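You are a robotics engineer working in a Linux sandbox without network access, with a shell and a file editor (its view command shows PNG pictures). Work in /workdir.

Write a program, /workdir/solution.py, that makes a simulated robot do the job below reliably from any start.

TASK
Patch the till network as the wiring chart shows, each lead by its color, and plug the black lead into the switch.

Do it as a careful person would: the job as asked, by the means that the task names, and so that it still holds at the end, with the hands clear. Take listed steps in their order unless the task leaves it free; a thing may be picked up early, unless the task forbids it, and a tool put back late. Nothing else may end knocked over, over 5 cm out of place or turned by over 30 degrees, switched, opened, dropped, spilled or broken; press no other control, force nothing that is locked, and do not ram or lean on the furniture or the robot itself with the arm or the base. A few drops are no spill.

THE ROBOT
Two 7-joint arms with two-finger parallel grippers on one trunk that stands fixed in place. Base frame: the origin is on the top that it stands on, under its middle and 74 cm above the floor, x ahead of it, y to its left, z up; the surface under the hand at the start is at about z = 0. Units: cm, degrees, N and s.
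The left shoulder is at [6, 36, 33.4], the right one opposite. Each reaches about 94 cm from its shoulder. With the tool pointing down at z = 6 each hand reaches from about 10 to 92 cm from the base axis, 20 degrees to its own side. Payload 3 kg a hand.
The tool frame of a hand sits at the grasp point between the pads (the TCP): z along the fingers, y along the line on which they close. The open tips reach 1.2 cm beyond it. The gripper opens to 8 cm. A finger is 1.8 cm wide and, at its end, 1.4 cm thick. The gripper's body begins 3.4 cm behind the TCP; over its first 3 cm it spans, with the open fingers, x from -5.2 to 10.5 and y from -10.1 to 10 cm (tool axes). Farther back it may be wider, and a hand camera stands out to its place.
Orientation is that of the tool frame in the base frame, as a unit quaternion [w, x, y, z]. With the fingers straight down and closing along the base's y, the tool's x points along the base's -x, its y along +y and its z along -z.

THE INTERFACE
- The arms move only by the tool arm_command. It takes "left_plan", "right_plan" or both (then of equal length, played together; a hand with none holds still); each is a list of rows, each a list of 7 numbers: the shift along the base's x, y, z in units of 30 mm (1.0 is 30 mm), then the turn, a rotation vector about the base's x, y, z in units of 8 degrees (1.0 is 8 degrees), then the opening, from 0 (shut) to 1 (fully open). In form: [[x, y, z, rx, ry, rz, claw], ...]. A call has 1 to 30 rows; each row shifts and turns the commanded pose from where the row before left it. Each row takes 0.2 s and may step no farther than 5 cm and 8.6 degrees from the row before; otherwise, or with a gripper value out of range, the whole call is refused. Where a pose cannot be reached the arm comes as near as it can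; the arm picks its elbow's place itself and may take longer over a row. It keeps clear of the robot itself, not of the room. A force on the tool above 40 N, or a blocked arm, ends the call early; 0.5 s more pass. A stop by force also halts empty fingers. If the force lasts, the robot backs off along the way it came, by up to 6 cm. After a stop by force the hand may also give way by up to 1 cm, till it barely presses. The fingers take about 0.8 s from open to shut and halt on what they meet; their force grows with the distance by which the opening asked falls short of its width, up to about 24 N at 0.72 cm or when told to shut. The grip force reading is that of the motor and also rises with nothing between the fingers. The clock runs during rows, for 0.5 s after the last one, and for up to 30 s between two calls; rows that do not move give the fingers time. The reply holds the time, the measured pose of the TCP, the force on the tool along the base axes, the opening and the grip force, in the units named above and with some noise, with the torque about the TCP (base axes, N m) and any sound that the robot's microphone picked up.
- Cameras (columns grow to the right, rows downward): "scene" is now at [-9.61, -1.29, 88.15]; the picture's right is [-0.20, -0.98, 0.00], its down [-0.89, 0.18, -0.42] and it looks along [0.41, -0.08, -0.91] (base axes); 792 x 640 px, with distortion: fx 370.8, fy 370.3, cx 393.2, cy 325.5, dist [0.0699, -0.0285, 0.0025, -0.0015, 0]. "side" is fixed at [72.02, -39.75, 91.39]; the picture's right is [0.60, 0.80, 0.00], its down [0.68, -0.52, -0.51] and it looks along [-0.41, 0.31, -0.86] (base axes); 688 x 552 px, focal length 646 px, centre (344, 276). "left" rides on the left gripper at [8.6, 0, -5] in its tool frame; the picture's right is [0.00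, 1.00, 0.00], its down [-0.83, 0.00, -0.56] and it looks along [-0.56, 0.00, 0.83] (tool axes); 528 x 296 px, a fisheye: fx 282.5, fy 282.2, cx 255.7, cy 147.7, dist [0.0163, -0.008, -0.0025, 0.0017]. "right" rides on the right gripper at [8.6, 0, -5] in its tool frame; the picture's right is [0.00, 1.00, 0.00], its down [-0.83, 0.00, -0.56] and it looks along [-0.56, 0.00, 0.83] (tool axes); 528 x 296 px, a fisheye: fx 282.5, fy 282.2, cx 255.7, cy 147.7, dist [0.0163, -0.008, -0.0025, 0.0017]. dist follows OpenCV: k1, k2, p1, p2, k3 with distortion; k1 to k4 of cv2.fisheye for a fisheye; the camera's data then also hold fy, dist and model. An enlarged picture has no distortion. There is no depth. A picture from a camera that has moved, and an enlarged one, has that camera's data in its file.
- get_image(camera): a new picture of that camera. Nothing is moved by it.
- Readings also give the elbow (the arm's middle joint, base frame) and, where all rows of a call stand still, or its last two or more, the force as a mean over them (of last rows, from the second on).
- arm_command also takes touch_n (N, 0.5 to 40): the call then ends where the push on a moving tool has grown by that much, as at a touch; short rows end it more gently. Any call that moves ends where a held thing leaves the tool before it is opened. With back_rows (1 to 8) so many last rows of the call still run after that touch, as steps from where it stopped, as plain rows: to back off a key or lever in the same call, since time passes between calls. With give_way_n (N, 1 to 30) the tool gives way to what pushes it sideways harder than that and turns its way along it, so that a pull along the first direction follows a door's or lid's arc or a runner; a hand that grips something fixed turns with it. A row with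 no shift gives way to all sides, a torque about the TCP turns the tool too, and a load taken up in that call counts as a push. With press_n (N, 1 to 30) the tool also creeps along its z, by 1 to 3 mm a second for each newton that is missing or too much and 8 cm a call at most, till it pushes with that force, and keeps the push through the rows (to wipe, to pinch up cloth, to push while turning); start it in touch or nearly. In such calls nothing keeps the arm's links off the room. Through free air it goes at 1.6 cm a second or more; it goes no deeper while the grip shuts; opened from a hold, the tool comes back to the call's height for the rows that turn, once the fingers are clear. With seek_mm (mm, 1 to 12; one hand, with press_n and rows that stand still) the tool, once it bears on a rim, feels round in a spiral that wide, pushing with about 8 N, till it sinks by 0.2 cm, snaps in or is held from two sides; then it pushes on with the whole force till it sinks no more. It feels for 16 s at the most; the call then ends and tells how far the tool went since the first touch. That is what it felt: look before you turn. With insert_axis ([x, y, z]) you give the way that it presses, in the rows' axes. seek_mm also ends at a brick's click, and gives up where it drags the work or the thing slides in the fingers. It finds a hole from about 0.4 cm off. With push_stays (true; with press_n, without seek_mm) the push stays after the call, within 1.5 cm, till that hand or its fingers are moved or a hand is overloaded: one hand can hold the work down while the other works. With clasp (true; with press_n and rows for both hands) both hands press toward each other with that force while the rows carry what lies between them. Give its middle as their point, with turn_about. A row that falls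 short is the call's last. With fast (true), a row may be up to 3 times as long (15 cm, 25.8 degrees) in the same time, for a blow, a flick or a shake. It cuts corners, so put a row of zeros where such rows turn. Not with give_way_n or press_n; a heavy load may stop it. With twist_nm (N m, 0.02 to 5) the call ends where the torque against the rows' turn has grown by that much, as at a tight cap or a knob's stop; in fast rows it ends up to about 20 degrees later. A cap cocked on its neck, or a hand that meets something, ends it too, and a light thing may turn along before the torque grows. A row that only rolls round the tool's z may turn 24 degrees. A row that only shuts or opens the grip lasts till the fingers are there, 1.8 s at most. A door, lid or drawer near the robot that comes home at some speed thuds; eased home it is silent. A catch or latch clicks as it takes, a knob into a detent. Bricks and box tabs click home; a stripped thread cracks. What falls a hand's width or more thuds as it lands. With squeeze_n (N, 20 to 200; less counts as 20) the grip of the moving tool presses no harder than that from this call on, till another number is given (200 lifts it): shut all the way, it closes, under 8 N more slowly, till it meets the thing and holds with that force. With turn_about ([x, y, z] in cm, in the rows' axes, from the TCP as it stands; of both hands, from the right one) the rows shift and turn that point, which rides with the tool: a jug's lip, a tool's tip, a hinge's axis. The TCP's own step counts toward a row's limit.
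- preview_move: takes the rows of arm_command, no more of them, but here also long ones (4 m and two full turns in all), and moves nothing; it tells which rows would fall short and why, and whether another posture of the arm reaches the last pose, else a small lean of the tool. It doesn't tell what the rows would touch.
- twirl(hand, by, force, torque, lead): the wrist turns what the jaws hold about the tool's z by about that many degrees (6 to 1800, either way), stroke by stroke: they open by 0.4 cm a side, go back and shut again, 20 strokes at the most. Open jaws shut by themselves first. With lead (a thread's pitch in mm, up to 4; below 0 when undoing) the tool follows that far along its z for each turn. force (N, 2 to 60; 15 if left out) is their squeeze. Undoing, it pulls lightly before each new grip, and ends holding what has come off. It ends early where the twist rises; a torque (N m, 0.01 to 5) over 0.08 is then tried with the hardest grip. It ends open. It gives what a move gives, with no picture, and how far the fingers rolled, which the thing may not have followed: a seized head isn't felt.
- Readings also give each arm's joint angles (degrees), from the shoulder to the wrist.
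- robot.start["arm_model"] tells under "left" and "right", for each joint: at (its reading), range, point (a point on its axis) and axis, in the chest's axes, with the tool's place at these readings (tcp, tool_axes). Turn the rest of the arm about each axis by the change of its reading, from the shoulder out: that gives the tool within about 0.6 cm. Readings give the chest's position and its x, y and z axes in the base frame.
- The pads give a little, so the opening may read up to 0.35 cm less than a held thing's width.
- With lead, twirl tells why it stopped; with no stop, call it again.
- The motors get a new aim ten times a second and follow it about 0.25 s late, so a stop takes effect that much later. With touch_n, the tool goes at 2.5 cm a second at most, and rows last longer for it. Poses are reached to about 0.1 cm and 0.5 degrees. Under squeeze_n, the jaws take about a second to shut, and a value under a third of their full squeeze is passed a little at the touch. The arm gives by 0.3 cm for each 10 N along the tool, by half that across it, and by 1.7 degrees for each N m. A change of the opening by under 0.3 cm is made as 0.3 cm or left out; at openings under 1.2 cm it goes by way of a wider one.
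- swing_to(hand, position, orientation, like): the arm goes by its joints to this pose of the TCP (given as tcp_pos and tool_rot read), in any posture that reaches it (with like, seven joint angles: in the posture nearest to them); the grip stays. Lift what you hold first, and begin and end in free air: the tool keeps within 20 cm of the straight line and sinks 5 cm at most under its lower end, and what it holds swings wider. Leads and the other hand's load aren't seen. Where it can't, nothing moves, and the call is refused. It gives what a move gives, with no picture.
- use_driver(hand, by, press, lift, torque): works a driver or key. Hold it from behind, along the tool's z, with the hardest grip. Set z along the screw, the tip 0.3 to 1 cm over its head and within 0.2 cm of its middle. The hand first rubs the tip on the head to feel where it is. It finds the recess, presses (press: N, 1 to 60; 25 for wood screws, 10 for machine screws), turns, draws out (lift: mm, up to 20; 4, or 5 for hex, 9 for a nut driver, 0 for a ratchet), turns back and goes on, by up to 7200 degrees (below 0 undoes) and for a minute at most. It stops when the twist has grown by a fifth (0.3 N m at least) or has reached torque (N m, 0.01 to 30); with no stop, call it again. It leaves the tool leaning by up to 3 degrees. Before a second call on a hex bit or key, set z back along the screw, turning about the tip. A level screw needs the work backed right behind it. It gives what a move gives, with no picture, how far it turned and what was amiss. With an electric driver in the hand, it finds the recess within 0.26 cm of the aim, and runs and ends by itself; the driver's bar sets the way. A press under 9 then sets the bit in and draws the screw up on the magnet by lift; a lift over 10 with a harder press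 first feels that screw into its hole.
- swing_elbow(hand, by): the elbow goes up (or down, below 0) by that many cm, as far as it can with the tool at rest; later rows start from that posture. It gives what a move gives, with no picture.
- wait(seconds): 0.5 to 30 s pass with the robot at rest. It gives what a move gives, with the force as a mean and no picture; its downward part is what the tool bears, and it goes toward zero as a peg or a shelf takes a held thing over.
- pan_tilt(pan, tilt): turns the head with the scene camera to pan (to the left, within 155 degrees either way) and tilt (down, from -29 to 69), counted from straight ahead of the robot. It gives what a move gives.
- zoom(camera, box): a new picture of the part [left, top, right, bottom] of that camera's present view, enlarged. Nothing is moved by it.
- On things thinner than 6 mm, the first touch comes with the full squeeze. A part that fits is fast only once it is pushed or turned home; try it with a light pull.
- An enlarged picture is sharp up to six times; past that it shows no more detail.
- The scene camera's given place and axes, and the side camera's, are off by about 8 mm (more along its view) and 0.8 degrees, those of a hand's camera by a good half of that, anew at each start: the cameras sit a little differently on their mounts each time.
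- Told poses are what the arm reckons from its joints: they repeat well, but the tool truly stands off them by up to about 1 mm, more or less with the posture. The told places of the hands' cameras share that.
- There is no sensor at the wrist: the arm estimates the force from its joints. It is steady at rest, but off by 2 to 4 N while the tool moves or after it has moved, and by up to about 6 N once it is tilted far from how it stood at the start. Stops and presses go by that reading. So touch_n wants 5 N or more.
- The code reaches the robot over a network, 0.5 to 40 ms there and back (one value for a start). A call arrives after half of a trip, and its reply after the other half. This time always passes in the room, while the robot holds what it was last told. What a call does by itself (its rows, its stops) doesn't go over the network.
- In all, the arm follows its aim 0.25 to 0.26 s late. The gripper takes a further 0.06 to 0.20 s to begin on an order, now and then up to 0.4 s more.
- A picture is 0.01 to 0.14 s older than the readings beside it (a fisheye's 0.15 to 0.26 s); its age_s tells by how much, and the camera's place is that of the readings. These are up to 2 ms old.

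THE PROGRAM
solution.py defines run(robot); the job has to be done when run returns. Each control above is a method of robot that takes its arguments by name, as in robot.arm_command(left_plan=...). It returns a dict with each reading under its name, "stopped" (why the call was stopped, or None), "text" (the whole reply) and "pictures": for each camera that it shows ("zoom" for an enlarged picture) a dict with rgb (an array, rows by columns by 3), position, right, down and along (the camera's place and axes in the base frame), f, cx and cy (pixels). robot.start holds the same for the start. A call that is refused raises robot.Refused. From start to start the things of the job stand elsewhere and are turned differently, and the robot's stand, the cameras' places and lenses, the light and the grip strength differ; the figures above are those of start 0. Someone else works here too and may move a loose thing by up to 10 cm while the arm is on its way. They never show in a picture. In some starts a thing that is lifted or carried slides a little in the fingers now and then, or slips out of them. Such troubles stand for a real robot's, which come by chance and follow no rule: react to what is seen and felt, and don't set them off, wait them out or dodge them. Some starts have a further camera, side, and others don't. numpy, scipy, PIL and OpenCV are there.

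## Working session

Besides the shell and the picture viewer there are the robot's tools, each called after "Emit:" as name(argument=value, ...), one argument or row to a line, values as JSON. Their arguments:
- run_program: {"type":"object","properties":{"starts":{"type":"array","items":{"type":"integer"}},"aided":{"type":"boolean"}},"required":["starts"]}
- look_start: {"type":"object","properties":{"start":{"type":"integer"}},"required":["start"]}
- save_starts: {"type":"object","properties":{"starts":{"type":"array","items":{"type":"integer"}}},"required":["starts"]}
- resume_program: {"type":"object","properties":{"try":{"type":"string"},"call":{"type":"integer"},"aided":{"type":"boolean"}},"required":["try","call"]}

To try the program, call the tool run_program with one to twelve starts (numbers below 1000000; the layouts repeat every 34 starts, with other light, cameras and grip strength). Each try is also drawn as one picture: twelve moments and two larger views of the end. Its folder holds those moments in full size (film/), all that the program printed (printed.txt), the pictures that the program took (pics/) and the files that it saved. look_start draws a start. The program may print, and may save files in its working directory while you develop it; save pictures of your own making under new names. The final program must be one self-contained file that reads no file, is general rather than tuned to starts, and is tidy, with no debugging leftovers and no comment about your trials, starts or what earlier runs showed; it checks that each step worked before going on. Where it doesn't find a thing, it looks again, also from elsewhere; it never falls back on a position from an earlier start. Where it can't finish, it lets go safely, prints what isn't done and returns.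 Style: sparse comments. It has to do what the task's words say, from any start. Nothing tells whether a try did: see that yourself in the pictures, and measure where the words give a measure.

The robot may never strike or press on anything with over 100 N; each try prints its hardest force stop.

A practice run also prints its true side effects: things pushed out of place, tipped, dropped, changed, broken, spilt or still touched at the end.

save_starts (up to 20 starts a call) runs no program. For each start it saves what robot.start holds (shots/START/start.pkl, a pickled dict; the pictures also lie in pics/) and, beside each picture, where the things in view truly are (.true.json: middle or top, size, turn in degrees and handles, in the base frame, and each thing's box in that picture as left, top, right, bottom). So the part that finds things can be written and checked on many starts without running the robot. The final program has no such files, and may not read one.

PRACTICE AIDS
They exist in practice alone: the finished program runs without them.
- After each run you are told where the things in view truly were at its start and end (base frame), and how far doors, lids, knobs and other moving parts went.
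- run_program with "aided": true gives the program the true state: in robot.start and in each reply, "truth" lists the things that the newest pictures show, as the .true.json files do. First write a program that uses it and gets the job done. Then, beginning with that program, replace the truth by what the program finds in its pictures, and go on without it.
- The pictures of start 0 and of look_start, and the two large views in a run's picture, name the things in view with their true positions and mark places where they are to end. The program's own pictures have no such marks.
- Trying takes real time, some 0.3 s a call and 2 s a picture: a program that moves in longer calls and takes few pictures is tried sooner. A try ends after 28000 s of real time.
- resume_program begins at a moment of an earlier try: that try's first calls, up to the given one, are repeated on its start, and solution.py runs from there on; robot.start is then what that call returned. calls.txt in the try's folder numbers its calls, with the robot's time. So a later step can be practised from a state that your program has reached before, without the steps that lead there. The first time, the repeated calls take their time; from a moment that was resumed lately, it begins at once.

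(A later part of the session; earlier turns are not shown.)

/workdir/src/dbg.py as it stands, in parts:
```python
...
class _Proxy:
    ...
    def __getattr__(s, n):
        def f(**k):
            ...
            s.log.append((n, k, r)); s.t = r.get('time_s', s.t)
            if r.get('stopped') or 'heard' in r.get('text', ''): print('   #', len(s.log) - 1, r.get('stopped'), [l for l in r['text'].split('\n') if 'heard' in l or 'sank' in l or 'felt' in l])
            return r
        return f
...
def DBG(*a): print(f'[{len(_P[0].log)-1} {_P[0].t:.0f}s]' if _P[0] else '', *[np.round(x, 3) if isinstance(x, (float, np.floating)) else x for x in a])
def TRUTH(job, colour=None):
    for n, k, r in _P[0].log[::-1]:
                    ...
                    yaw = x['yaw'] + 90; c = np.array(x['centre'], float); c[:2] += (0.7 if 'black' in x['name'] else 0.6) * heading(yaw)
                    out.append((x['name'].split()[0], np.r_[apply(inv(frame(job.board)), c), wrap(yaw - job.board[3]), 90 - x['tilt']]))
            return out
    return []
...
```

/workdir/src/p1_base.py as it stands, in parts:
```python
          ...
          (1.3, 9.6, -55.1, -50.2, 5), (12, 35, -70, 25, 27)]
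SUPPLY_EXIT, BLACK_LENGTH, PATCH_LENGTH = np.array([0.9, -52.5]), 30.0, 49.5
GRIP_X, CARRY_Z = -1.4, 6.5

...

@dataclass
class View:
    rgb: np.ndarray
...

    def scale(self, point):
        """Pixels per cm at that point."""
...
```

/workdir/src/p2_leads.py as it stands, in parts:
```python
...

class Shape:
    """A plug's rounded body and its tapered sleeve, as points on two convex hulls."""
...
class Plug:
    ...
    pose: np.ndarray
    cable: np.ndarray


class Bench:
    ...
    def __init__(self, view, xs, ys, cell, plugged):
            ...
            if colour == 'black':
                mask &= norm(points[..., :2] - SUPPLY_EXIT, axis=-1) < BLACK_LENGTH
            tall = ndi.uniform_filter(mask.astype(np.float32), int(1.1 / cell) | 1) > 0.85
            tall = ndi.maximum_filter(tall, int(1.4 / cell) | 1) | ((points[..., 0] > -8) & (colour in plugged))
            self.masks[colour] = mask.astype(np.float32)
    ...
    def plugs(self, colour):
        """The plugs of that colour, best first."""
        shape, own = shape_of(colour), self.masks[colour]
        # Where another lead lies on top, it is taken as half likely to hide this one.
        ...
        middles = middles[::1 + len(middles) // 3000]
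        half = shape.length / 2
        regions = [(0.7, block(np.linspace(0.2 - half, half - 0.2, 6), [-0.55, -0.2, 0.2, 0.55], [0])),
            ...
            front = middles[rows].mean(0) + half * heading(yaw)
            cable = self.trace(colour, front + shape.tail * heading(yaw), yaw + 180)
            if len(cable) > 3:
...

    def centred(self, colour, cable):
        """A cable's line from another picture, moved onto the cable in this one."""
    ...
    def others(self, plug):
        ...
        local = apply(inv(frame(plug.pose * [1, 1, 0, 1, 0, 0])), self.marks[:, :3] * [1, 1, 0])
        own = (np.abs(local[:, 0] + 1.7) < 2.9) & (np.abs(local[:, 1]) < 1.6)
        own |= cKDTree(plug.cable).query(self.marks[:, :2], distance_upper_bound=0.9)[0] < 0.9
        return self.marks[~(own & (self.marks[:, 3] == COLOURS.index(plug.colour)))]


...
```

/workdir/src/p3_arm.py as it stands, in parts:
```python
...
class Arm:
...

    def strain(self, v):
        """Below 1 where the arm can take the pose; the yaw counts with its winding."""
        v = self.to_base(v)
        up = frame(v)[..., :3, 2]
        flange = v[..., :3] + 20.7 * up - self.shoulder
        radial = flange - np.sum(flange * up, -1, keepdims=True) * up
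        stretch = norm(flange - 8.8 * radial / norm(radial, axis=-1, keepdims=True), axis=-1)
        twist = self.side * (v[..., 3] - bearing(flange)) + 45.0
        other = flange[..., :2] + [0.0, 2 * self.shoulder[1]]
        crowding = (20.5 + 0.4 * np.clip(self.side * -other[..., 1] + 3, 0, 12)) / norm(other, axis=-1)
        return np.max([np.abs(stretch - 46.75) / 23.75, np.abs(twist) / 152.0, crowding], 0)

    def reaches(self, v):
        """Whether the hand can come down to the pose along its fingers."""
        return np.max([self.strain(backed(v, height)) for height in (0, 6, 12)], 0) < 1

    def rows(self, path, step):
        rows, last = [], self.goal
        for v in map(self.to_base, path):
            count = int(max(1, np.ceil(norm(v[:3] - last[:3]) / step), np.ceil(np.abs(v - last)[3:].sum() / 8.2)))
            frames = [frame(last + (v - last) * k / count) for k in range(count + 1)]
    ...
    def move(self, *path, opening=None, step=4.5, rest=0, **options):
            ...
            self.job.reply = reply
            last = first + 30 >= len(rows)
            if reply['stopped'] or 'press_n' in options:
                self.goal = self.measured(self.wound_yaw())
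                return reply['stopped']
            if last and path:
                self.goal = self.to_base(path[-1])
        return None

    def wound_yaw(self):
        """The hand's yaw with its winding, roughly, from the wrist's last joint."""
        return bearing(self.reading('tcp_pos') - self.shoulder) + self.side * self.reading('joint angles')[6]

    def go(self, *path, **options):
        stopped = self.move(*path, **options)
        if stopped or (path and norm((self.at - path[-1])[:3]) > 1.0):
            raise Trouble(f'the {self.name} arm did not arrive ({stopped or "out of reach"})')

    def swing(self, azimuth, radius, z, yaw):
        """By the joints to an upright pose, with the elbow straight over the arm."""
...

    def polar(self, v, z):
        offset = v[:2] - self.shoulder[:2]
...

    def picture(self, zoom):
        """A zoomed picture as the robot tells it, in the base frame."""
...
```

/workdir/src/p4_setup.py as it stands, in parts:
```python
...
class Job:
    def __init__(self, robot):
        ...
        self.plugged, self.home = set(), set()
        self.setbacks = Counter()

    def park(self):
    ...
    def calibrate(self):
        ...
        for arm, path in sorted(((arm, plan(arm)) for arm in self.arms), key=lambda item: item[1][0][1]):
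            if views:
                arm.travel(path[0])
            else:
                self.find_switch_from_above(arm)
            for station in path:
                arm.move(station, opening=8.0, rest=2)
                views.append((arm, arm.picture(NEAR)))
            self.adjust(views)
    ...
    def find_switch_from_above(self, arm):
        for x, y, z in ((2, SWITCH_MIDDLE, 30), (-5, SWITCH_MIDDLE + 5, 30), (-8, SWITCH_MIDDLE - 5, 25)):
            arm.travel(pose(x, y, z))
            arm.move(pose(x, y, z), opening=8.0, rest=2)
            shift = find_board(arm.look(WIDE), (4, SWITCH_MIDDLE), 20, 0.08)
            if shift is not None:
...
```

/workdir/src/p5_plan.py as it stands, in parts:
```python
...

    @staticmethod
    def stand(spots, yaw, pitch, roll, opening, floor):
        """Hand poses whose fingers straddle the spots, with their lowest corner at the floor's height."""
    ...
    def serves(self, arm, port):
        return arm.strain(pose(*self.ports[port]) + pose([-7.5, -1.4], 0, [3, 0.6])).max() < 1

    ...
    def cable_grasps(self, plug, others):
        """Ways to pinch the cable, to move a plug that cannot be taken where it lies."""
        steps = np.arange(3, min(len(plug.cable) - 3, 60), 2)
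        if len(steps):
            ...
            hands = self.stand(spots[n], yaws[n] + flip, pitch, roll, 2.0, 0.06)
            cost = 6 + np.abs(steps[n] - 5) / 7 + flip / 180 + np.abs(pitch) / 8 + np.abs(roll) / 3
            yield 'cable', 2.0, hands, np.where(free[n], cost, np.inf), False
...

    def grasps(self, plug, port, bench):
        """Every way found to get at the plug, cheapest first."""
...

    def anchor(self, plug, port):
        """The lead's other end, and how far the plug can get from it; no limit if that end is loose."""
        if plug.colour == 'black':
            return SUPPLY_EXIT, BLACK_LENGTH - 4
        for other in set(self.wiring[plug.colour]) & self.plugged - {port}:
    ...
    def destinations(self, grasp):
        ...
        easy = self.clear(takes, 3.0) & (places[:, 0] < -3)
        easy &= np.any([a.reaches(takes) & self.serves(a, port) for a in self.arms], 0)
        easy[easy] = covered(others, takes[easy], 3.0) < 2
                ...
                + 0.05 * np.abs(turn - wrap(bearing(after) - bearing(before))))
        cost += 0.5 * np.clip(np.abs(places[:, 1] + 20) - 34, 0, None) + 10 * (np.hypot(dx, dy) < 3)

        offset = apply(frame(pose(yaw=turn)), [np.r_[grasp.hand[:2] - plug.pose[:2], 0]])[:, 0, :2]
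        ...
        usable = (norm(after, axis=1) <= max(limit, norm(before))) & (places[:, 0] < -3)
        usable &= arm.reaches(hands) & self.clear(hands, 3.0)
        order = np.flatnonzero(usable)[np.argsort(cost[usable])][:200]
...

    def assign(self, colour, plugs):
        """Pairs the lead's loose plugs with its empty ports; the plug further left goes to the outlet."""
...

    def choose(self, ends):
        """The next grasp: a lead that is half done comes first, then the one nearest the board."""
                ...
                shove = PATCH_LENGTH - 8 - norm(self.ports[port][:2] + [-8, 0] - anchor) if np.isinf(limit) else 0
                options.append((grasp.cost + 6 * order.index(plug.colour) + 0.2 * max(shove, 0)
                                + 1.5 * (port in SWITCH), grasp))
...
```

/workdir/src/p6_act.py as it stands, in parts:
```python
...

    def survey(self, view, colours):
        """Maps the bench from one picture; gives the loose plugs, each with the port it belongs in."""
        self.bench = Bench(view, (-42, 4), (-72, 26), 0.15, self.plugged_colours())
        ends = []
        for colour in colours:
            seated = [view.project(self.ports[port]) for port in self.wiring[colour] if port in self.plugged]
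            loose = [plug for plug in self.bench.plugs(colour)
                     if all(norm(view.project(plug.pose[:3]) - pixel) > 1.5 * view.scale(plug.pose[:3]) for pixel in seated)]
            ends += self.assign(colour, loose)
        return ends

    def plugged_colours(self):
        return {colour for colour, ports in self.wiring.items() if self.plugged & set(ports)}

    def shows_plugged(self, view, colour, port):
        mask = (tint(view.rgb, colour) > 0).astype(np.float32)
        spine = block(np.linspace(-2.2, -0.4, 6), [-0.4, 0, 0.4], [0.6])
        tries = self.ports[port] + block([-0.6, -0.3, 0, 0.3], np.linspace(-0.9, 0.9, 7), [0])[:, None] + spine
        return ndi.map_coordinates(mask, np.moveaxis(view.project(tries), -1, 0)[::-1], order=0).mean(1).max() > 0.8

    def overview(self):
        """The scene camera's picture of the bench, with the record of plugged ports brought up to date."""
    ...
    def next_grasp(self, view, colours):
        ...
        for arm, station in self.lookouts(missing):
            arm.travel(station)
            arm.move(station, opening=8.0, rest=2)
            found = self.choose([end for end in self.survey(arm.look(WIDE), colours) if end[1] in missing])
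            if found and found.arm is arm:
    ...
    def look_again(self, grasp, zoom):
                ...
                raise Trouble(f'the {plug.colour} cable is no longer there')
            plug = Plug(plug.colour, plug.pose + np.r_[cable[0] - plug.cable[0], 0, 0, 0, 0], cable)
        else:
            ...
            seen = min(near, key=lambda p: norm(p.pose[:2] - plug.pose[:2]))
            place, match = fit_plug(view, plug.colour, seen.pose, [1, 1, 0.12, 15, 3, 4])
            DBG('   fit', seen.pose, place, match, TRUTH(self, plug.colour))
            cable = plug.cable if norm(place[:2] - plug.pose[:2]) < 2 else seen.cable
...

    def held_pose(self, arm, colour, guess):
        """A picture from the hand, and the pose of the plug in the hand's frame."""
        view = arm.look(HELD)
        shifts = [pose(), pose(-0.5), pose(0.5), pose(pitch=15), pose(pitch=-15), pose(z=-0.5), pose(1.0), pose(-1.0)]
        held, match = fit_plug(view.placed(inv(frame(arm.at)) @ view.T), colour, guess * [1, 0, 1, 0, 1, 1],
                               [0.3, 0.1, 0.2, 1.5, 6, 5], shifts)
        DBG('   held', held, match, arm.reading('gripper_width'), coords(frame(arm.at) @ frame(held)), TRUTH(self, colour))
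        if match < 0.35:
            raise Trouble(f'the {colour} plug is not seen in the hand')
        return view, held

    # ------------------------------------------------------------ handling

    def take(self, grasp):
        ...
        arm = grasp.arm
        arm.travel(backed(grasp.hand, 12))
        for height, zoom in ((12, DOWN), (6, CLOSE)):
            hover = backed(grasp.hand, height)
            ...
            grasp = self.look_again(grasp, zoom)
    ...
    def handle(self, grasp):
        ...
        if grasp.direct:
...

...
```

View /workdir/tmp/a.png

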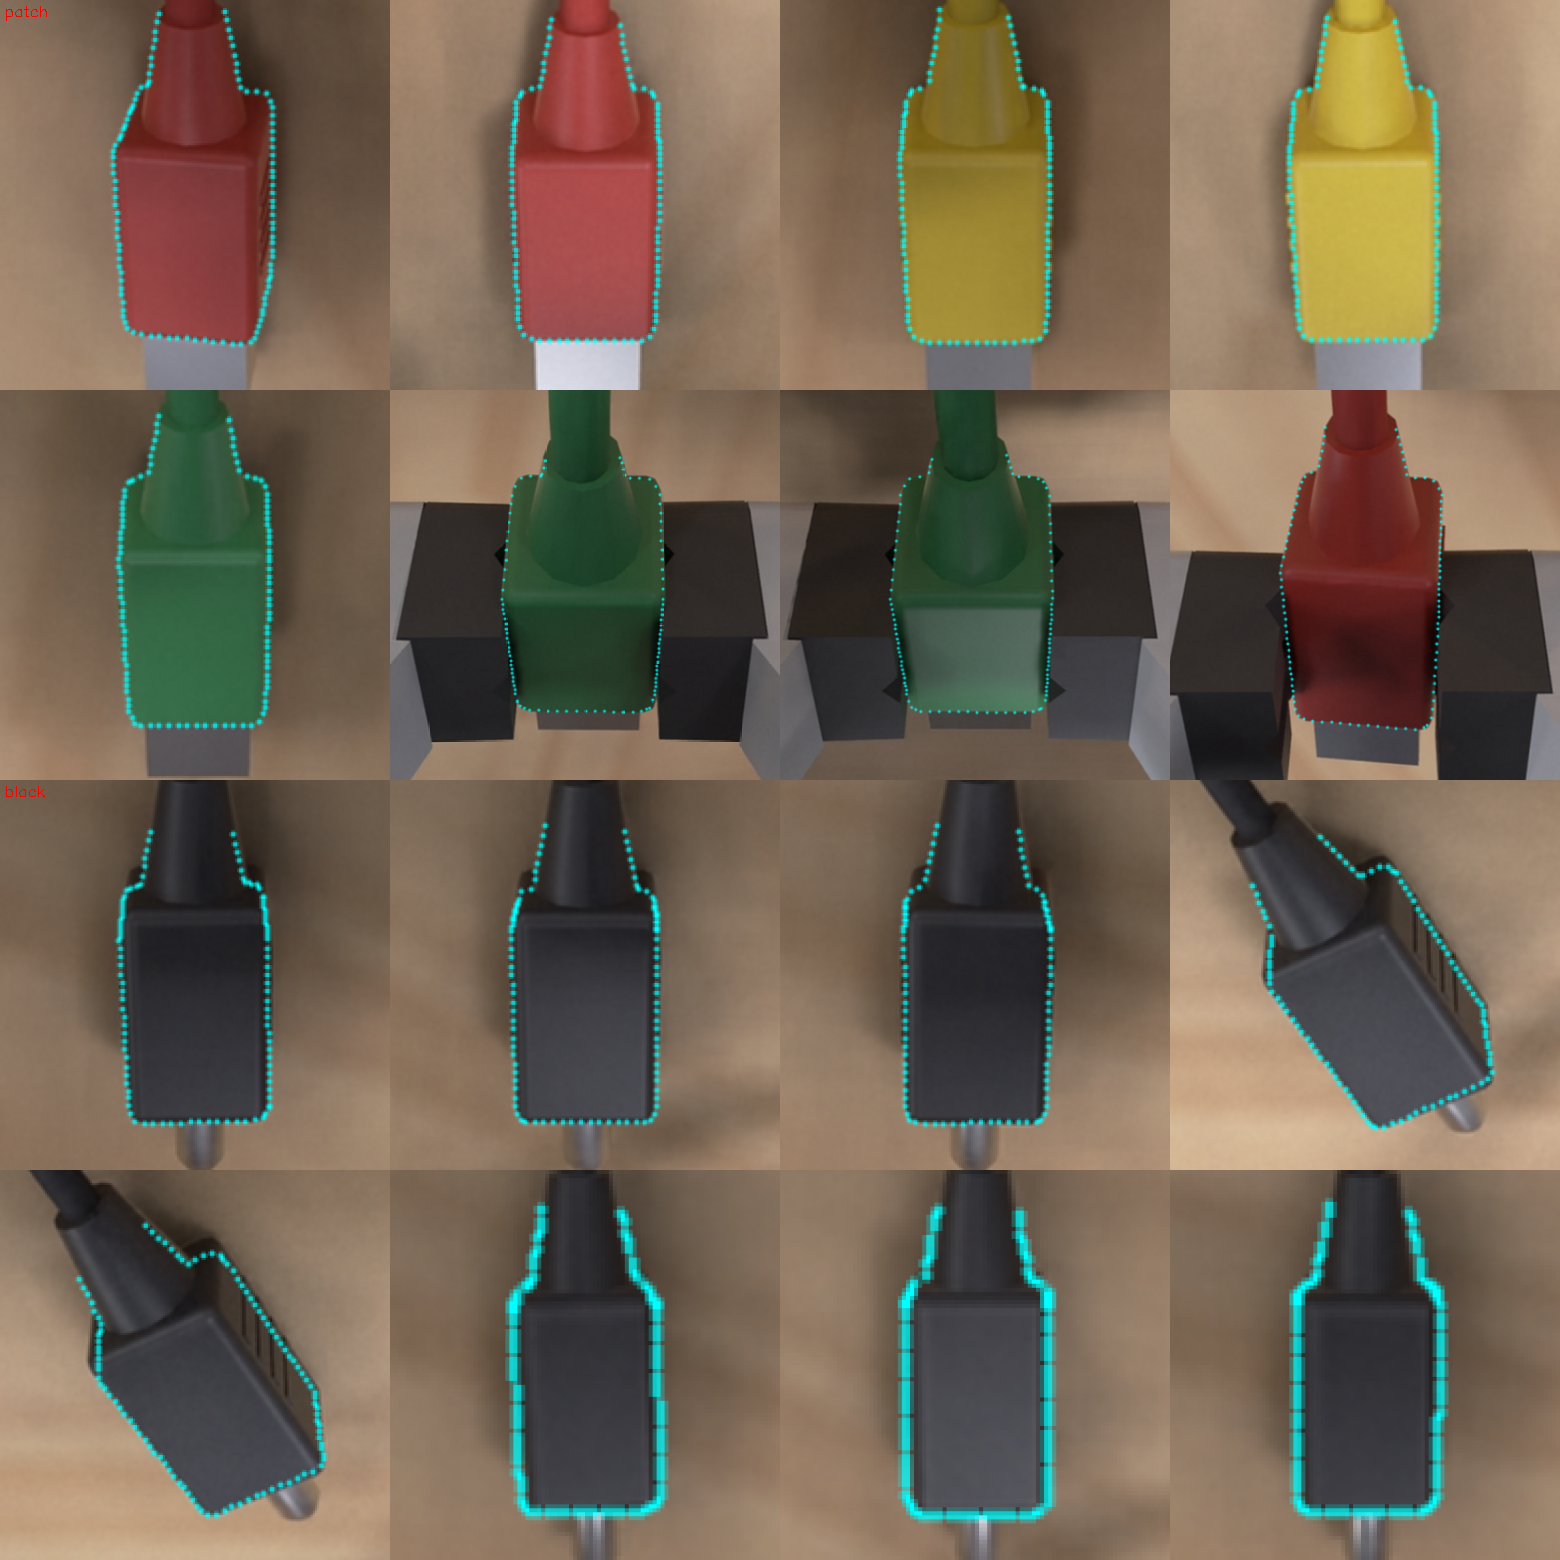

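```bash
cd /workdir; cp -r src tmp/src_v1; python - <<'E'
def sub(path, a, b, n=1):
    s=open(path).read(); assert s.count(a)>=1, (path,a); open(path,'w').write(s.replace(a,b))
def between(path, a, b, new):
    s=open(path).read(); i=s.index(a); j=s.index(b,i) if b else len(s); open(path,'w').write(s[:i]+new+s[j:])

P='src/p1_base.py'
sub(P,"GRIP_X, CARRY_Z = -1.4, 6.5","BODY, TAIL, PATCH_NOSE, BLACK_NOSE = 2.5, -3.75, 1.3, 1.0\nGRIP_X, CARRY_Z, CARRY_PITCH = -1.6, 6.5, 12.0")

P='src/p2_leads.py'
between(P,"class Shape:","@dataclass\nclass Plug",'''def plug_hulls():
    """A plug's rounded body and its tapered sleeve, as points on two convex hulls."""
    rounding, corner = 0.15, block([0, 1], [0, 1], [0, 1])[1:]
    corner = np.array([BODY / 2, 0.75, 0.7]) - rounding + rounding * corner / norm(corner, axis=1, keepdims=True)
    body = (block([-1, 1], [-1, 1], [-1, 1])[:, None] * corner).reshape(-1, 3) - [BODY / 2, 0, 0]
    ring = heading(np.arange(0, 360, 15))
    return body, np.concatenate([np.c_[np.full(len(ring), x), r * ring] for x, r in ((-BODY, 0.54), (TAIL, 0.32))])


PLUG_HULLS = plug_hulls()


def outline(view, v):
    """Points of the plug, in its own frame, that lie on its silhouette, and their normals in the picture."""
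    hulls, rims = [], []
    for part in PLUG_HULLS:
        pixels = view.project(apply(frame(v), part)).astype(np.float32)
        order = cv2.convexHull(pixels, returnPoints=False).ravel()
        ring = part[np.r_[order, order[0]]]
        along = np.r_[0, np.cumsum(norm(np.diff(ring, axis=0), axis=1))]
        rims.append(np.stack([np.interp(np.arange(0, along[-1], 0.1), along, axis) for axis in ring.T], 1))
        hulls.append(pixels[order])
    points, normals = [], []
    for rim, other in zip(rims, hulls[::-1]):
        pixels = view.project(apply(frame(v), rim))
        free = np.array([cv2.pointPolygonTest(other, tuple(map(float, pixel)), False) < 0 for pixel in pixels])
        free &= rim[:, 0] > TAIL + 0.1
        points.append(rim[free])
        normals.append(heading(bearing(np.roll(pixels, -1, 0) - np.roll(pixels, 1, 0)) - 90)[free])
    return np.concatenate(points), np.concatenate(normals)


def softened(error):
    return np.sign(error) * np.sqrt(np.log1p(error ** 2))


def fit_plug(view, colour, prior, spread, shifts=((0, 0, 0, 0, 0, 0),), sides=True):
    """Fits the plug's silhouette to its colour. Gives its pose and the share of outline that matches."""
    mask = (tint(view.rgb, colour) > 0).astype(np.uint8)
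    inside, outside = (cv2.distanceTransform(m, cv2.DIST_L2, cv2.DIST_MASK_PRECISE) for m in (mask, 1 - mask))
    field = cv2.GaussianBlur(np.clip(outside - inside, -300, 300), (0, 0), 1.0) / view.scale(prior[:3])

    def rim(v):
        points = outline(view, v)[0]
        return points[sides | (np.abs(points[:, 1]) < 0.56)]

    def gaps(v, points):
        pixels = view.project(apply(frame(v), points))
        return ndi.map_coordinates(field, pixels.T[::-1], order=1, mode='constant', cval=1.0)

    def cost(v, points, soft):
        return np.r_[softened(gaps(v, points) / soft), (v - prior) / spread]

    best = None
    for shift in shifts:
        v = prior + shift
        for soft in (0.25, 0.08, 0.04):
            v = least_squares(cost, v, x_scale=[1, 1, 1, 30, 30, 30], args=(rim(v), soft), max_nfev=25).x
        match = np.mean(np.abs(gaps(v, rim(v))) < 0.06)
        if best is None or match > best[1] + 0.03:
            best = v, match
        if match > 0.85:
            break
    return sharpen_fit(view, best[0], prior, spread), best[1]


def sharpen_fit(view, v, prior, spread):
    """Moves the outline to where the picture is half way from the colour inside it to that outside."""
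    image, scale = cv2.GaussianBlur(view.rgb.astype(np.float32), (0, 0), 0.7), view.scale(v[:3])

    def cost(v, points, edges, normals, weights):
        gaps = np.sum((view.project(apply(frame(v), points)) - edges) * normals, 1) / scale
        return np.r_[weights * softened(gaps / 0.025), (v - prior) / spread]

    for reach in (0.16, 0.12, 0.09):
        points, normals = outline(view, v)
        pixels, offsets = view.project(apply(frame(v), points)), np.linspace(-1, 1, 21) * max(reach * scale, 4)
        cuts = (pixels[:, None] + offsets[:, None] * normals[:, None]).astype(np.float32)
        cuts = cv2.remap(image, cuts[..., 0], cuts[..., 1], cv2.INTER_LINEAR, borderMode=cv2.BORDER_REPLICATE)
        outer = cuts[:, -3:].mean(1)
        contrast = cuts[:, :3].mean(1) - outer
        share = np.einsum('nkc,nc->nk', cuts - outer[:, None], contrast) / (np.sum(contrast ** 2, 1)[:, None] + 1)
        edges = pixels + normals * (2 * np.clip(share, 0, 1).mean(1, keepdims=True) - 1) * offsets[-1]
        weights = np.clip(norm(contrast, axis=1) / 20 - 1, 0, 1)
        v = least_squares(cost, v, x_scale=[1, 1, 1, 30, 30, 30], args=(points, edges, normals, weights), max_nfev=25).x
    return v


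''')
sub(P,"    cable: np.ndarray\n","    cable: np.ndarray\n    hidden: int = 0\n")
sub(P,"""                mask &= norm(points[..., :2] - SUPPLY_EXIT, axis=-1) < BLACK_LENGTH
""","""                mask &= norm(points[..., :2] - SUPPLY_EXIT, axis=-1) < BLACK_LENGTH
                mask &= ndi.maximum_filter(sum(self.masks.values()), int(0.7 / cell) | 1) == 0
""")
sub(P,"shape, own = shape_of(colour), self.masks[colour]","own = self.masks[colour]")
sub(P,"half = shape.length / 2","half = BODY / 2")
sub(P,"front + shape.tail * heading(yaw)","front + TAIL * heading(yaw)")
sub(P,'''    def centred(self''','''    def hidden_end(self, colour, cable):
        """Where the plug would lie if the cable, as far as it was traced, ran straight on."""
        yaw, hidden = bearing(cable[-1] - cable[-6]), max(1, 86 - len(cable))
        rest = cable[-1] + 0.5 * np.arange(hidden, 0, -1)[:, None] * heading(yaw)
        return Plug(colour, pose(*(rest[0] - TAIL * heading(yaw)), 0.7, yaw), np.r_[rest, cable[::-1]], hidden)

    def centred(self''')
sub(P,"""        own = (np.abs(local[:, 0] + 1.7) < 2.9) & (np.abs(local[:, 1]) < 1.6)
        own |= cKDTree(plug.cable).query(self.marks[:, :2], distance_upper_bound=0.9)[0] < 0.9
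        return self.marks[~(own & (self.marks[:, 3] == COLOURS.index(plug.colour)))]
""","""        body = (np.abs(local[:, 0] + 1.3) < 3.3) & (np.abs(local[:, 1]) < 1.6)
        cable = cKDTree(plug.cable).query(self.marks[:, :2], distance_upper_bound=0.9)[0] < 0.9
        colours = np.array(COLOURS)[self.marks[:, 3].astype(int)]
        return self.marks[~((body | cable) & (colours == plug.colour) | body & (colours == 'black'))]
""")

P='src/p3_arm.py'
between(P,"    def strain(self, v):","    def rows(",'''    def strain(self, v):
        """Below 1 where the arm can take the pose; the yaw counts with its winding."""
        v = self.to_base(v)
        up = frame(v)[..., :3, 2]
        flange = v[..., :3] + 20.7 * up - self.shoulder
        radial = flange - np.sum(flange * up, -1, keepdims=True) * up
        stretch = norm(flange - 8.8 * radial / norm(radial, axis=-1, keepdims=True), axis=-1)
        twist = self.side * (v[..., 3] - bearing(flange)) + 45.0
        # The idle arm needs more room at the height of its shoulder, and when it is reached past.
        other = flange[..., :2] + [0.0, 2 * self.shoulder[1]]
        past = np.clip(1 - self.side * other[..., 1] / 8, 0, 1.5)
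        room = 21 + past * np.interp(v[..., 2], [7, 13], [0.5, 3.7]) + np.interp(v[..., 2], [14, 17], [0, 5])
        return np.max([0.5 + (stretch / 70.5) ** 2 / 2, 26.7 / norm(flange, axis=-1),
                       np.abs(twist) / 152.0, room / norm(other, axis=-1)], 0)

    def effort(self, v):
        """The worst strain on the way down to the pose along the fingers."""
        return np.max([self.strain(backed(v, height)) for height in (0, 6, 12)], 0)

''')
between(P,"            last = first + 30 >= len(rows)","    def wound_yaw",'''            if reply['stopped'] or 'press_n' in options:
                self.goal = self.measured(self.wound_yaw())
                return reply['stopped']
        if path:
            self.goal = self.to_base(path[-1])
            miss = self.at - path[-1]
            if norm(miss[:3]) > 0.9 or norm(miss[3:]) > 5:
                self.goal = self.measured(self.wound_yaw())
                return 'out of reach'
        return None

''')
between(P,"    def go(self","    def swing(",'''    def go(self, *path, **options):
        stopped = self.move(*path, **options)
        if stopped:
            raise Trouble(f'the {self.name} arm did not arrive ({stopped})')

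''')
between(P,"    def polar(self","    def picture(",'''    def shaft(self, v):
        """The nearest upright pose above which the hand can go straight up, clear of both shoulders."""
        spots = v * [1, 1, 1, 1, 0, 0] + pose(*combinations(*[np.arange(-20, 21, 2.0)] * 2))
        high = spots * [1, 1, 0, 1, 1, 1] + pose(z=TRAVEL_Z)
        reach = norm(self.to_base(spots)[:, :2] - self.shoulder[:2], axis=1)
        cost = (norm(spots[:, :2] - v[:2], axis=1) + 300 * np.clip(self.strain(high) - 0.96, 0, None)
                + 5 * np.clip(33 - reach, 0, None) + np.clip(spots[:, 0] - max(v[0], -2), 0, None))
        return spots[cost.argmin()]

    def rise(self):
        if self.goal[2] < TRAVEL_Z - 1:
            lifted = self.aim + pose(z=np.clip(9 - self.goal[2], 0, 6))
            spot = self.shaft(lifted)
            self.move(lifted, spot, np.r_[spot[:2], TRAVEL_Z, spot[3:]])

    def swing_round(self, goal):
        """Round the arm's own base to an upright pose in the base frame."""
        start, end = (np.array([bearing(v[:2] - self.shoulder[:2]), norm(v[:2] - self.shoulder[:2]), v[2], v[3]])
                      for v in (self.goal, goal))
        for share in np.linspace(0, 1, 2 + int(abs(end[0] - start[0]) / 75))[1:]:
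            self.swing(*(start + share * (end - start)))

    def travel(self, target, opening):
        """Up, across and down to the target."""
        self.rise()
        spot = self.shaft(target)
        self.swing_round(self.to_base(np.r_[spot[:2], TRAVEL_Z, spot[3:]]))
        path = [np.r_[spot[:2], target[2:]], target]
        if not self.can(path):
            raise Trouble(f'the {self.name} arm cannot get there')
        self.go(*path, opening=opening, rest=2)

    def park(self):
        azimuth = PARK_AZIMUTH * self.side
        spot = pose(*(self.shoulder[:2] + PARK_REACH * heading(azimuth)), PARK_Z, azimuth)
        if norm(self.goal - spot) > 0.5:
            self.rise()
            self.swing_round(spot)

''')

P='src/p4_setup.py'
sub(P,"        self.setbacks = Counter()\n","        self.history = []\n")
sub(P,"""            if views:
                arm.travel(path[0])
            else:
                self.find_switch_from_above(arm)
            for station in path:
                arm.move(station, opening=8.0, rest=2)
""","""            if not views:
                self.find_switch_from_above(arm)
            arm.travel(path[0], 8.0)
            for station in path:
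                arm.move(station, rest=2)
""")
sub(P,"""            arm.travel(pose(x, y, z))
            arm.move(pose(x, y, z), opening=8.0, rest=2)
""","""            arm.travel(arm.shaft(pose(x, y, z)), 8.0)
""")

P='src/p5_plan.py'
sub(P,"pose([-7.5, -1.4], 0, [3, 0.6])).max() < 1","pose([-3.8, -1.6], 0, [3, 0.6])).max() < 1")
sub(P,"steps = np.arange(3, min(len(plug.cable) - 3, 60), 2)","steps = np.arange(plug.hidden + 3, min(len(plug.cable) - 3, plug.hidden + 60), 2)")
sub(P,"np.abs(steps[n] - 5) / 7","np.abs(steps[n] - plug.hidden - 5) / 7")
between(P,"    def grasps(self","    def anchor(",'''    def misgiving(self, arm, kind, hands):
        """Extra cost of hand poses that are like ones tried before."""
        cost = np.zeros(len(hands))
        for grasp, weight in self.history:
            if grasp.arm is arm and grasp.kind == kind:
                apart = norm(hands[:, :2] - grasp.hand[:2], axis=1) / 4 + np.abs(wrap(hands[:, 3] - grasp.hand[3])) / 90
                cost += weight * np.clip(1.3 - apart, 0, 1)
        return cost

    def grasps(self, plug, port, bench):
        """Every way found to get at the plug, cheapest first."""
        others, found = bench.others(plug), []
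        ways = [*self.cable_grasps(plug, others)]
        if not plug.hidden:
            ways += [*self.plug_grasps(plug, port, others), *self.drag_grasps(plug, others)]
        for kind, opening, hands, cost, forward in ways:
            cost = np.where(self.clear(hands, opening), cost, np.inf)
            for arm in self.arms:
                for turn in (0, 360, -360):
                    wound = hands + pose(yaw=turn)
                    direct = forward & np.full(len(hands), turn == 0 and self.serves(arm, port))
                    effort = arm.effort(wound)
                    total = cost + 4 * (kind == 'plug') * ~direct + 20 * np.clip(effort - 0.9, 0, 1)
                    total += np.where(effort < 1, self.misgiving(arm, kind, wound), np.inf)
                    found += [Grasp(total[n], kind, arm, wound[n], opening, direct[n], plug, port)
                              for n in np.argsort(total)[:12] if np.isfinite(total[n])]
        return sorted(found, key=lambda grasp: grasp.cost)

''')
sub(P,"easy &= np.any([a.reaches(takes) & self.serves(a, port) for a in self.arms], 0)",
      "easy &= np.any([(a.effort(takes) < 0.96) & (self.misgiving(a, 'plug', takes) < 2.5) & self.serves(a, port)\n                        for a in self.arms], 0)")
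sub(P,"usable &= arm.reaches(hands) & self.clear(hands, 3.0)","usable &= (arm.effort(hands) < 1) & self.clear(hands, 3.0)")
sub(P,"cost += 0.5 * np.clip(np.abs(places[:, 1] + 20) - 34, 0, None) + 10 * (np.hypot(dx, dy) < 3)",
      "cost += 0.5 * np.clip(np.abs(places[:, 1] + 20) - 34, 0, None) + 10 * (np.hypot(dx, dy) < 3)\n        cost += 0.2 * np.clip(np.abs(places[:, 0] + 12) - 4, 0, None)")
between(P,"    def assign(","    def choose(","")
sub(P,"6 * order.index","8 * order.index")

P='src/p6_act.py'
between(P,"    def survey(","    def plugged_colours",'''    def survey(self, view, colours):
        """Maps the bench from one picture; gives the loose plugs, each with the port it belongs in."""
        self.bench = Bench(view, (-42, 4), (-72, 26), 0.15, self.plugged_colours())
        return [end for colour in colours for end in self.loose_ends(view, colour)]

    def loose_ends(self, view, colour):
        empty = [port for port in self.wiring[colour] if port not in self.plugged]
        seated = [self.ports[port] for port in self.wiring[colour] if port in self.plugged]
        plugs = [plug for plug in self.bench.plugs(colour)
                 if all(norm(plug.pose[:2] - view.behind(port, 0.6)) > 1.5 for port in seated)][:len(empty)]
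        if len(plugs) == len(empty) - 1:
            exits = [*(port + [TAIL, 0, 0] for port in seated), SUPPLY_EXIT]
            cable = plugs[0].cable if plugs else self.bench.trace(colour, view.behind(exits[0], 0.6), 180)
            if len(cable) > 14:
                plugs.append(self.bench.hidden_end(colour, cable))
        plugs.sort(key=lambda plug: -plug.pose[1])
        if len(plugs) < len(empty) and plugs and plugs[0].pose[1] < plugs[0].cable[-1][1]:
            empty = empty[1:]
        return list(zip(plugs, empty))

''')
sub(P,"""            arm.travel(station)
            arm.move(station, opening=8.0, rest=2)
""","""            arm.travel(arm.shaft(station), 8.0)
""")
sub(P,"plug = Plug(plug.colour, plug.pose + np.r_[cable[0] - plug.cable[0], 0, 0, 0, 0], cable)","plug = Plug(plug.colour, plug.pose + pose(*(cable[0] - plug.cable[0])), cable, plug.hidden)")
sub(P,"[1, 1, 0.12, 15, 3, 4])","[1, 1, 0.08, 15, 3, 4])")
between(P,"    def held_pose(","    # ------------------------------------------------------------ handling",'''    def held_pose(self, arm, colour, guess):
        """The pose of the plug in the hand's frame."""
        view = arm.look(HELD)
        shifts = [pose(), pose(-0.5), pose(0.5), pose(pitch=15), pose(pitch=-15), pose(z=-0.5), pose(1.0), pose(-1.0)]
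        held, match = fit_plug(view.placed(inv(frame(arm.at)) @ view.T), colour, guess * [1, 0, 1, 0, 1, 1],
                               [0.3, 0.1, 0.2, 1.5, 6, 5], shifts, sides=colour != 'black')
        DBG('   held', held, match, arm.reading('gripper_width'), coords(frame(arm.at) @ frame(held)), TRUTH(self, colour, frame(arm.at) @ frame(held)))
        if match < 0.35:
            raise Trouble(f'the {colour} plug is not seen in the hand')
        return held

''')
sub(P,"TRUTH(self, plug.colour))","TRUTH(self, plug.colour, frame(place)))")
sub(P,"""        arm.travel(backed(grasp.hand, 12))
        for height, zoom in ((12, DOWN), (6, CLOSE)):
            hover = backed(grasp.hand, height)
            arm.go(*([backed(grasp.hand, 20)] if height == 12 else []), hover, opening=grasp.opening, rest=2)
            grasp = self.look_again(grasp, zoom)
""","""        arm.travel(backed(grasp.hand, 12), grasp.opening)
        grasp = self.look_again(grasp, DOWN)
        arm.go(backed(grasp.hand, 6), opening=grasp.opening, rest=2)
        grasp = self.look_again(grasp, CLOSE)
""")
sub(P,"""            _, held = self.held_pose(arm, colour, held)
            if self.insertable(arm, held, grasp.port):
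                return self.insert(grasp, held)
        self.lay_down(grasp)
""","""            return self.insert(grasp, self.held_pose(arm, colour, held))
        self.lay_down(grasp)
""")
between(P,"    @staticmethod\n    def hand_for","    def push(",'''    def hand_for(self, held, colour, port, gap, pitch, z=0.0):
        """The hand's pose that points the held plug at the port, its tip that far before the face."""
        nose = BLACK_NOSE if colour == 'black' else PATCH_NOSE
        tip = frame(pose(*self.ports[port]) + pose(-gap, 0, z, 0, pitch))
        return coords(tip @ frame(pose(-nose)) @ inv(frame(held)))

    def entry_pitch(self, arm, held, colour, port):
        """The least slant at which the hand can push the plug home as it holds it; None if there is none."""
        if held[2] < -1.7 or not 0.9 < held[0] < 2.8 or abs(held[5]) > 17:
            return None
        depth = BLACK_NOSE if colour == 'black' else PATCH_NOSE
        for pitch in (0, 3, -3, 6, -6, 9):
            hands = np.array([self.hand_for(held, colour, port, gap, pitch) for gap in (-depth, 0.8)])
            if self.clear(hands[:1], 1.5, 0.05)[0] and arm.strain(hands).max() < 1.03:
                return pitch
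        return None

    def carry(self, grasp, held):
        """Brings the plug before its port, nose up as its hanging cable would have it."""
        arm, colour, port = grasp.arm, grasp.plug.colour, grasp.port
        pitch = self.entry_pitch(arm, held, colour, port)
        for gap in (3.5, 2.0, 1.0) if pitch is not None else ():
            before = self.hand_for(held, colour, port, gap, min(CARRY_PITCH, 20 + held[4]))
            tipped = np.r_[arm.aim[:4], before[4:]]
            path = [tipped, np.r_[before[:2], CARRY_Z, before[3:]]]
            if arm.can(path + [self.hand_for(held, colour, port, x, pitch) for x in (gap, -1.3)]):
                arm.go(*path, step=2, rest=2 * (colour == 'black'))
                return gap
        return None

    def insert(self, grasp, held):
        arm, colour, port = grasp.arm, grasp.plug.colour, grasp.port
        gap = self.carry(grasp, held)
        if gap is None:
            return self.lay_down(grasp)
        above = arm.aim
        for rise in (0, -0.35, 0.35, 0):
            arm.go(self.hand_for(held, colour, port, gap, self.entry_pitch(arm, held, colour, port)), step=1, rest=2)
            held = self.held_pose(arm, colour, held)
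            pitch = self.entry_pitch(arm, held, colour, port)
            if pitch is None:
                arm.go(above, step=1)
                return self.lay_down(grasp)
            ready = self.hand_for(held, colour, port, 0.5, pitch, rise)
            arm.go(ready - pose(0.4), step=0.5, rest=1)
            arm.go(arm.aim + (ready - arm.at), step=0.25, rest=1)
            snapped = self.push(arm)
            depth = (arm.at - ready)[0] - 0.5
            DBG('   depth', depth, 'pitch', pitch, snapped, arm.at - ready, arm.force, TRUTH(self, colour, frame(arm.at) @ frame(held)))
            if snapped or depth > 0.75:
                if snapped:
                    self.home.add(port)
                arm.move(opening=2.6)
                return None
            arm.go(arm.aim - pose(1.3), step=0.5)
        raise Trouble(f'the {colour} plug does not go into {PORT_NAMES[port]}')

''')
sub(P,"""        arm.travel(hover)
        arm.go(hover, opening=2.6, rest=2)
""","""        arm.travel(hover, 2.6)
""")
sub(P,"pose(place[0] + GRIP_X - 0.2,","pose(place[0] + GRIP_X,")
sub(P,"""        key = grasp.plug.colour, grasp.port, grasp.kind, grasp.arm.name
        self.setbacks[key] += 2.5
        self.handle(grasp)
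        self.setbacks[key] -= 1.5
""","""        self.history.append((grasp, 5.0))
        self.handle(grasp)
        self.history[-1] = grasp, 0.0 if grasp.port in self.home else 2.0
""")
sub(P,"[l for l in self.reply['text'].split('\\n') if not l.startswith(('left_', 'right_', 'chest', 'head', 'left j', 'right j'))]","[l for l in self.reply['text'].split('\\n') if 'went' in l]")

P='src/p1_base.py'
sub(P,"np.array([0.9, -52.5])","np.array([0.9, -52.5, 2.5])")
sub(P,'''    def scale(self, point):''','''    def behind(self, point, z):
        """Where the line of sight through the point comes down to that height."""
        ray = point - self.T[:3, 3]
        return point[:2] + ray[:2] * (z - point[2]) / ray[2]

    def scale(self, point):''')
sub('src/p2_leads.py',"points[..., :2] - SUPPLY_EXIT,","points[..., :2] - SUPPLY_EXIT[:2],")
sub('src/p5_plan.py',"return SUPPLY_EXIT, BLACK","return SUPPLY_EXIT[:2], BLACK")

P='src/dbg.py'
sub(P,"def TRUTH(job, colour=None):","def TRUTH(job, colour=None, near=None):")
sub(P,"wrap(yaw - job.board[3]), 90 - x['tilt']]))\n            return out","wrap(yaw - job.board[3]), x['tilt'] - 90]))\n            if near is not None and out: v = coords(near); p = min((p for _, p in out), key=lambda p: norm(p[:3] - v[:3])); return f'err {wrap(v[:5] - p)}'\n            return out")
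sub(P,"print('   #', len(s.log) - 1, r.get('stopped'), [l for l in r['text'].split('\\n') if 'heard' in l or 'sank' in l or 'felt' in l])","print('   #', len(s.log) - 1, str(r.get('stopped'))[:110].split('; the comm')[0], [l for l in r['text'].split('\\n') if 'heard' in l])")
E
cat > tmp/ed.py <<'E'
def sub(path, a, b):
    path='/workdir/src/'+path; s=open(path).read(); assert s.count(a)>=1, (path,a); open(path,'w').write(s.replace(a,b))
def between(path, a, b, new):
    path='/workdir/src/'+path; s=open(path).read(); i=s.index(a); j=s.index(b,i) if b else len(s); open(path,'w').write(s[:i]+new+s[j:])
E
./mk.sh; python -m pyflakes solution.py 2>&1 | head; python tmp/t_survey.py 2>&1 | cut -c1-200
cat > tmp/t_fit.py <<'E'
exec(open('tmp/t_shape.py').read().split('for name,D in')[0])
ims=[]
for name,D in sets.items():
    for v,c,p in D:
        q,m=fit_plug(v,c,p+[.1,0,.1,0,0,0],[1,1,.5,15,8,4]); print(c,q-p,round(m,2))
        im=v.rgb.copy(); P,N=outline(v,q)
        for u,n in zip(v.project(apply(frame(q),P)),N): cv2.line(im,tuple(u.round().astype(int)),tuple((u+4*n).round().astype(int)),(0,255,255),1)
        cc=v.project(apply(frame(q),[-1.5,0,0])).astype(int); w=int(2.2*v.scale(q[:3])); ims.append(cv2.getRectSubPix(im,(2*w,2*w),tuple(map(float,cc))))
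save('tmp/b.png',*ims[9:17],cols=4,w=390)
E
python tmp/t_fit.py
```

```text
python3.13: No module named pyflakes
    option 16.2 yellow 0 [-14.25  -6.9   82.95] plug right [-14.44  -8.49   1.33  82.95   0.     0.  ] 3.0 True
    option 20.4 yellow 6 [-19.73 -55.5  -93.24] plug right [-19.64 -53.91   1.33 -93.24   0.     0.  ] 3.0 True
    option 26.0 green 1 [-18.9    3.29  88.18] plug right [-18.95   1.64   1.43  88.18   7.     0.  ] 3.0 True
    option 28.8 green 4 [-16.84 -45.73 -80.  ] plug right [-17.12 -44.16   1.85 -80.     0.     0.  ] 3.0 True
    option 3.1 red 2 [-8.19  7.16 95.56] plug right [-8.02  5.48  1.7  95.56  7.    0.  ] 3.0 True
    option 6.4 red 7 [ -2.72 -41.31 -82.14] plug right [ -3.23 -39.76   1.97 -82.14   0.    16.  ] 2.2 True
    option 9.5 black 8 [ -3.86 -47.39   7.5 ] plug right [ -5.45 -47.6    1.33   7.5    0.     0.  ] 3.0 True
009_start7 0.5517044067382812 0.9555463790893555
    option 36.0 yellow 0 [-19.63  -1.19  87.93] cable right [-21.76 -41.24   1.26  91.38   0.     0.  ] 2.0 False
    option 27.1 yellow 6 [-21.62 -50.98 -90.87] plug left [-21.59 -49.38   1.33 -90.87   0.     0.  ] 3.0 True
    option 27.1 green 1 [-20.77   5.34  94.36] cable right [-18.28 -38.18   1.26  95.11   0.     0.  ] 2.0 False
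    option 22.2 green 4 [-18.   -44.42 -88.64] plug left [-18.04 -43.01   1.99 -88.64 -10.     0.  ] 3.0 True
    option 2.5 red 2 [-6.65 12.06 95.  ] plug left [-6.51 10.46  1.33 95.    0.    0.  ] 3.0 True
    option 10.0 red 7 [ -2.04 -37.03 -83.57] drag left [ -2.28 -35.79   2.62   0.     5.     0.  ] 0.0 False
    option 9.5 black 8 [ -4.06 -53.19  18.08] plug left [ -5.58 -53.68   1.33  18.08   0.     0.  ] 3.0 True
009_start8 0.5390400886535645 0.7490200996398926
 destinations [(array([-19.63,   8.81, 102.93]), np.float64(3.0), np.True_, np.float64(1.0)), (array([-19.63,  10.81, 102.93]), np.float64(3.3), np.True_, np.float64(1.0))]
   for yellow 0 0.5605044364929199
 destinations [(array([-16.77,   7.34,  94.36]), np.float64(1.1), np.True_, np.float64(1.0)), (array([-16.77,   9.34,  94.36]), np.float64(1.2), np.True_, np.float64(1.0))]
   for green 1 0.5796899795532227
 destinations [(array([-12.04, -51.03, -98.57]), np.float64(2.8), np.True_, np.float64(1.0)), (array([-14.04, -51.03, -98.57]), np.float64(2.9), np.True_, np.float64(1.0))]
   for red 7 0.4995403289794922
    option 17.9 yellow 0 [-13.97   6.42  90.  ] plug right [-13.92   4.82   1.58  90.     0.     5.  ] 3.0 True
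    option 17.9 yellow 6 [-14.36 -43.1  -90.4 ] plug left [-14.35 -41.5    1.33 -90.4    0.     0.  ] 3.0 True
    option 24.0 green 1 [-17.15  -7.31  82.86] plug right [-17.35  -8.9    1.33  82.86   0.     0.  ] 3.0 True
    option 38.2 green 4 [-22.77 -56.81 -94.58] cable left [-21.71 -42.62   1.26 -84.83   0.     0.  ] 2.0 False
    option 9.0 red 2 [-1.94  2.09 89.76] drag left [-2.05  0.84  2.62  0.    5.    0.  ] 0.0 False
    option 11.1 red 7 [ -0.94 -47.67 -89.72] drag left [ -1.41 -46.43   2.62   0.     5.     0.  ] 0.0 False
    option 9.5 black 8 [ -7.37 -53.01  20.71] plug left [ -8.87 -53.58   1.33  20.71   0.     0.  ] 3.0 True
009_start11 0.5420751571655273 0.9220778942108154
 destinations [(array([-12.77, -48.81, -94.58]), np.float64(3.8), np.True_, np.float64(1.0)), (array([-12.77, -50.81, -64.58]), np.float64(3.9), np.True_, np.float64(0.96))]
   for green 4 0.5448598861694336
 destinations [(array([-3.94, 14.09, 89.76]), np.float64(7.2), np.True_, np.float64(0.56)), (array([-3.94, 14.09, 74.76]), np.float64(7.2), np.True_, np.float64(0.63))]
   for red 2 0.5224771499633789
 destinations [(array([ -12.94,  -49.67, -104.72]), np.float64(1.9), np.True_, np.float64(1.0)), (array([-12.94, -49.67, -89.72]), np.float64(2.5), np.True_, np.float64(1.0))]
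   for red 7 0.528594970703125
    option 10.0 yellow 6 [ -2.28 -33.93 -85.44] drag left [ -2.49 -32.68   2.62   0.     5.     0.  ] 0.0 False
    option 37.6 green 1 [-10.7   16.15  93.52] cable right [-11.15 -18.89   1.26 100.27   0.     0.  ] 2.0 False
    option 25.7 green 4 [-10.39 -33.58 -89.48] plug left [-10.4  -31.98   1.33 -89.48   0.     0.  ] 3.0 True
    option 16.8 red 2 [-2.85  7.55 82.9 ] plug left [ -3.03   6.1    1.51 -97.1   14.     0.  ] 3.0 False
    option 12.6 red 7 [ -4.93 -41.11 -88.81] plug left [ -5.14 -39.52   2.04 -88.81   0.     9.  ] 3.0 True
    option 18.4 black 8 [ -3.66 -46.35  16.77] plug left [ -5.24 -46.83   1.43  16.77   7.     0.  ] 3.0 True
009_start27 0.4388399124145508 0.8199844360351562
 destinations [(array([ -14.28,  -43.93, -100.44]), np.float64(2.8), np.True_, np.float64(0.96)), (array([ -14.28,  -41.93, -100.44]), np.float64(3.0), np.True_, np.float64(0.93))]
   for yellow 6 0.5954897403717041
 destinations [(array([-10.7 ,  12.15,  93.52]), np.float64(19.2), np.False_, np.float64(0.0)), (array([-14.7 ,  14.15,  93.52]), np.float64(19.3), np.False_, np.float64(0.0))]
   for green 1 0.5883839130401611
 destinations [(array([-6.85, 11.55, 82.9 ]), np.float64(19.3), np.False_, np.float64(0.0)), (array([-4.85, 11.55, 82.9 ]), np.float64(19.4), np.False_, np.float64(0.0))]
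   for red 2 0.4952077865600586
red [ 0.08 -0.02 -0.07 -0.41 -0.3  -0.64] 0.97
red [ 0.15 -0.12 -0.03  0.08  2.82 -0.74] 1.0
yellow [-0.05  0.03  0.01 -0.27  0.32  0.16] 1.0
yellow [ 0.13 -0.12 -0.01  0.16  2.67 -0.35] 1.0
green [  0.02   0.14  -0.2   -0.41 -12.64  -0.16] 1.0
green [ -0.02   0.08  -0.05   0.06 -14.05   0.59] 0.98
green [ 0.03 -0.1   0.04 -0.3   3.05  0.01] 1.0
red [ 0.03  0.14 -0.06  1.01  1.48 -3.69] 1.0
red [ 0.15 -0.09 -0.04  0.02 -0.67 -0.21] 0.99
red [ 1.7   0.03 -0.49  2.74 -0.93  0.04] 0.8
yellow [-0.03  0.2  -0.06  0.16  1.73 -0.11] 1.0
yellow [ 0.1  -0.12 -0.11  0.42  2.1   0.28] 0.9
yellow [ 0.07 -0.09  0.16 -0.38 34.21  0.66] 0.98
black [ 0.21  0.07 -0.09  0.02  0.86 -0.63] 0.88
black [ 0.08  0.02 -0.14  0.12 -8.5   0.08] 0.9
black [ 0.18 -0.01 -0.12  0.9  -6.84  0.91] 0.88
black [ 0.1   0.01  0.02 -0.2  -1.02  0.43] 0.95
black [ 0.04 -0.05  0.02 -0.28 -1.21  0.27] 0.99
black [0.04 0.04 0.33 0.59 6.49 0.  ] 0.79
black [ 0.04  0.    0.33  0.41  2.83 -0.37] 0.88
black [ 0.13 -0.08  0.27  0.74  1.72 -0.93] 0.77
```

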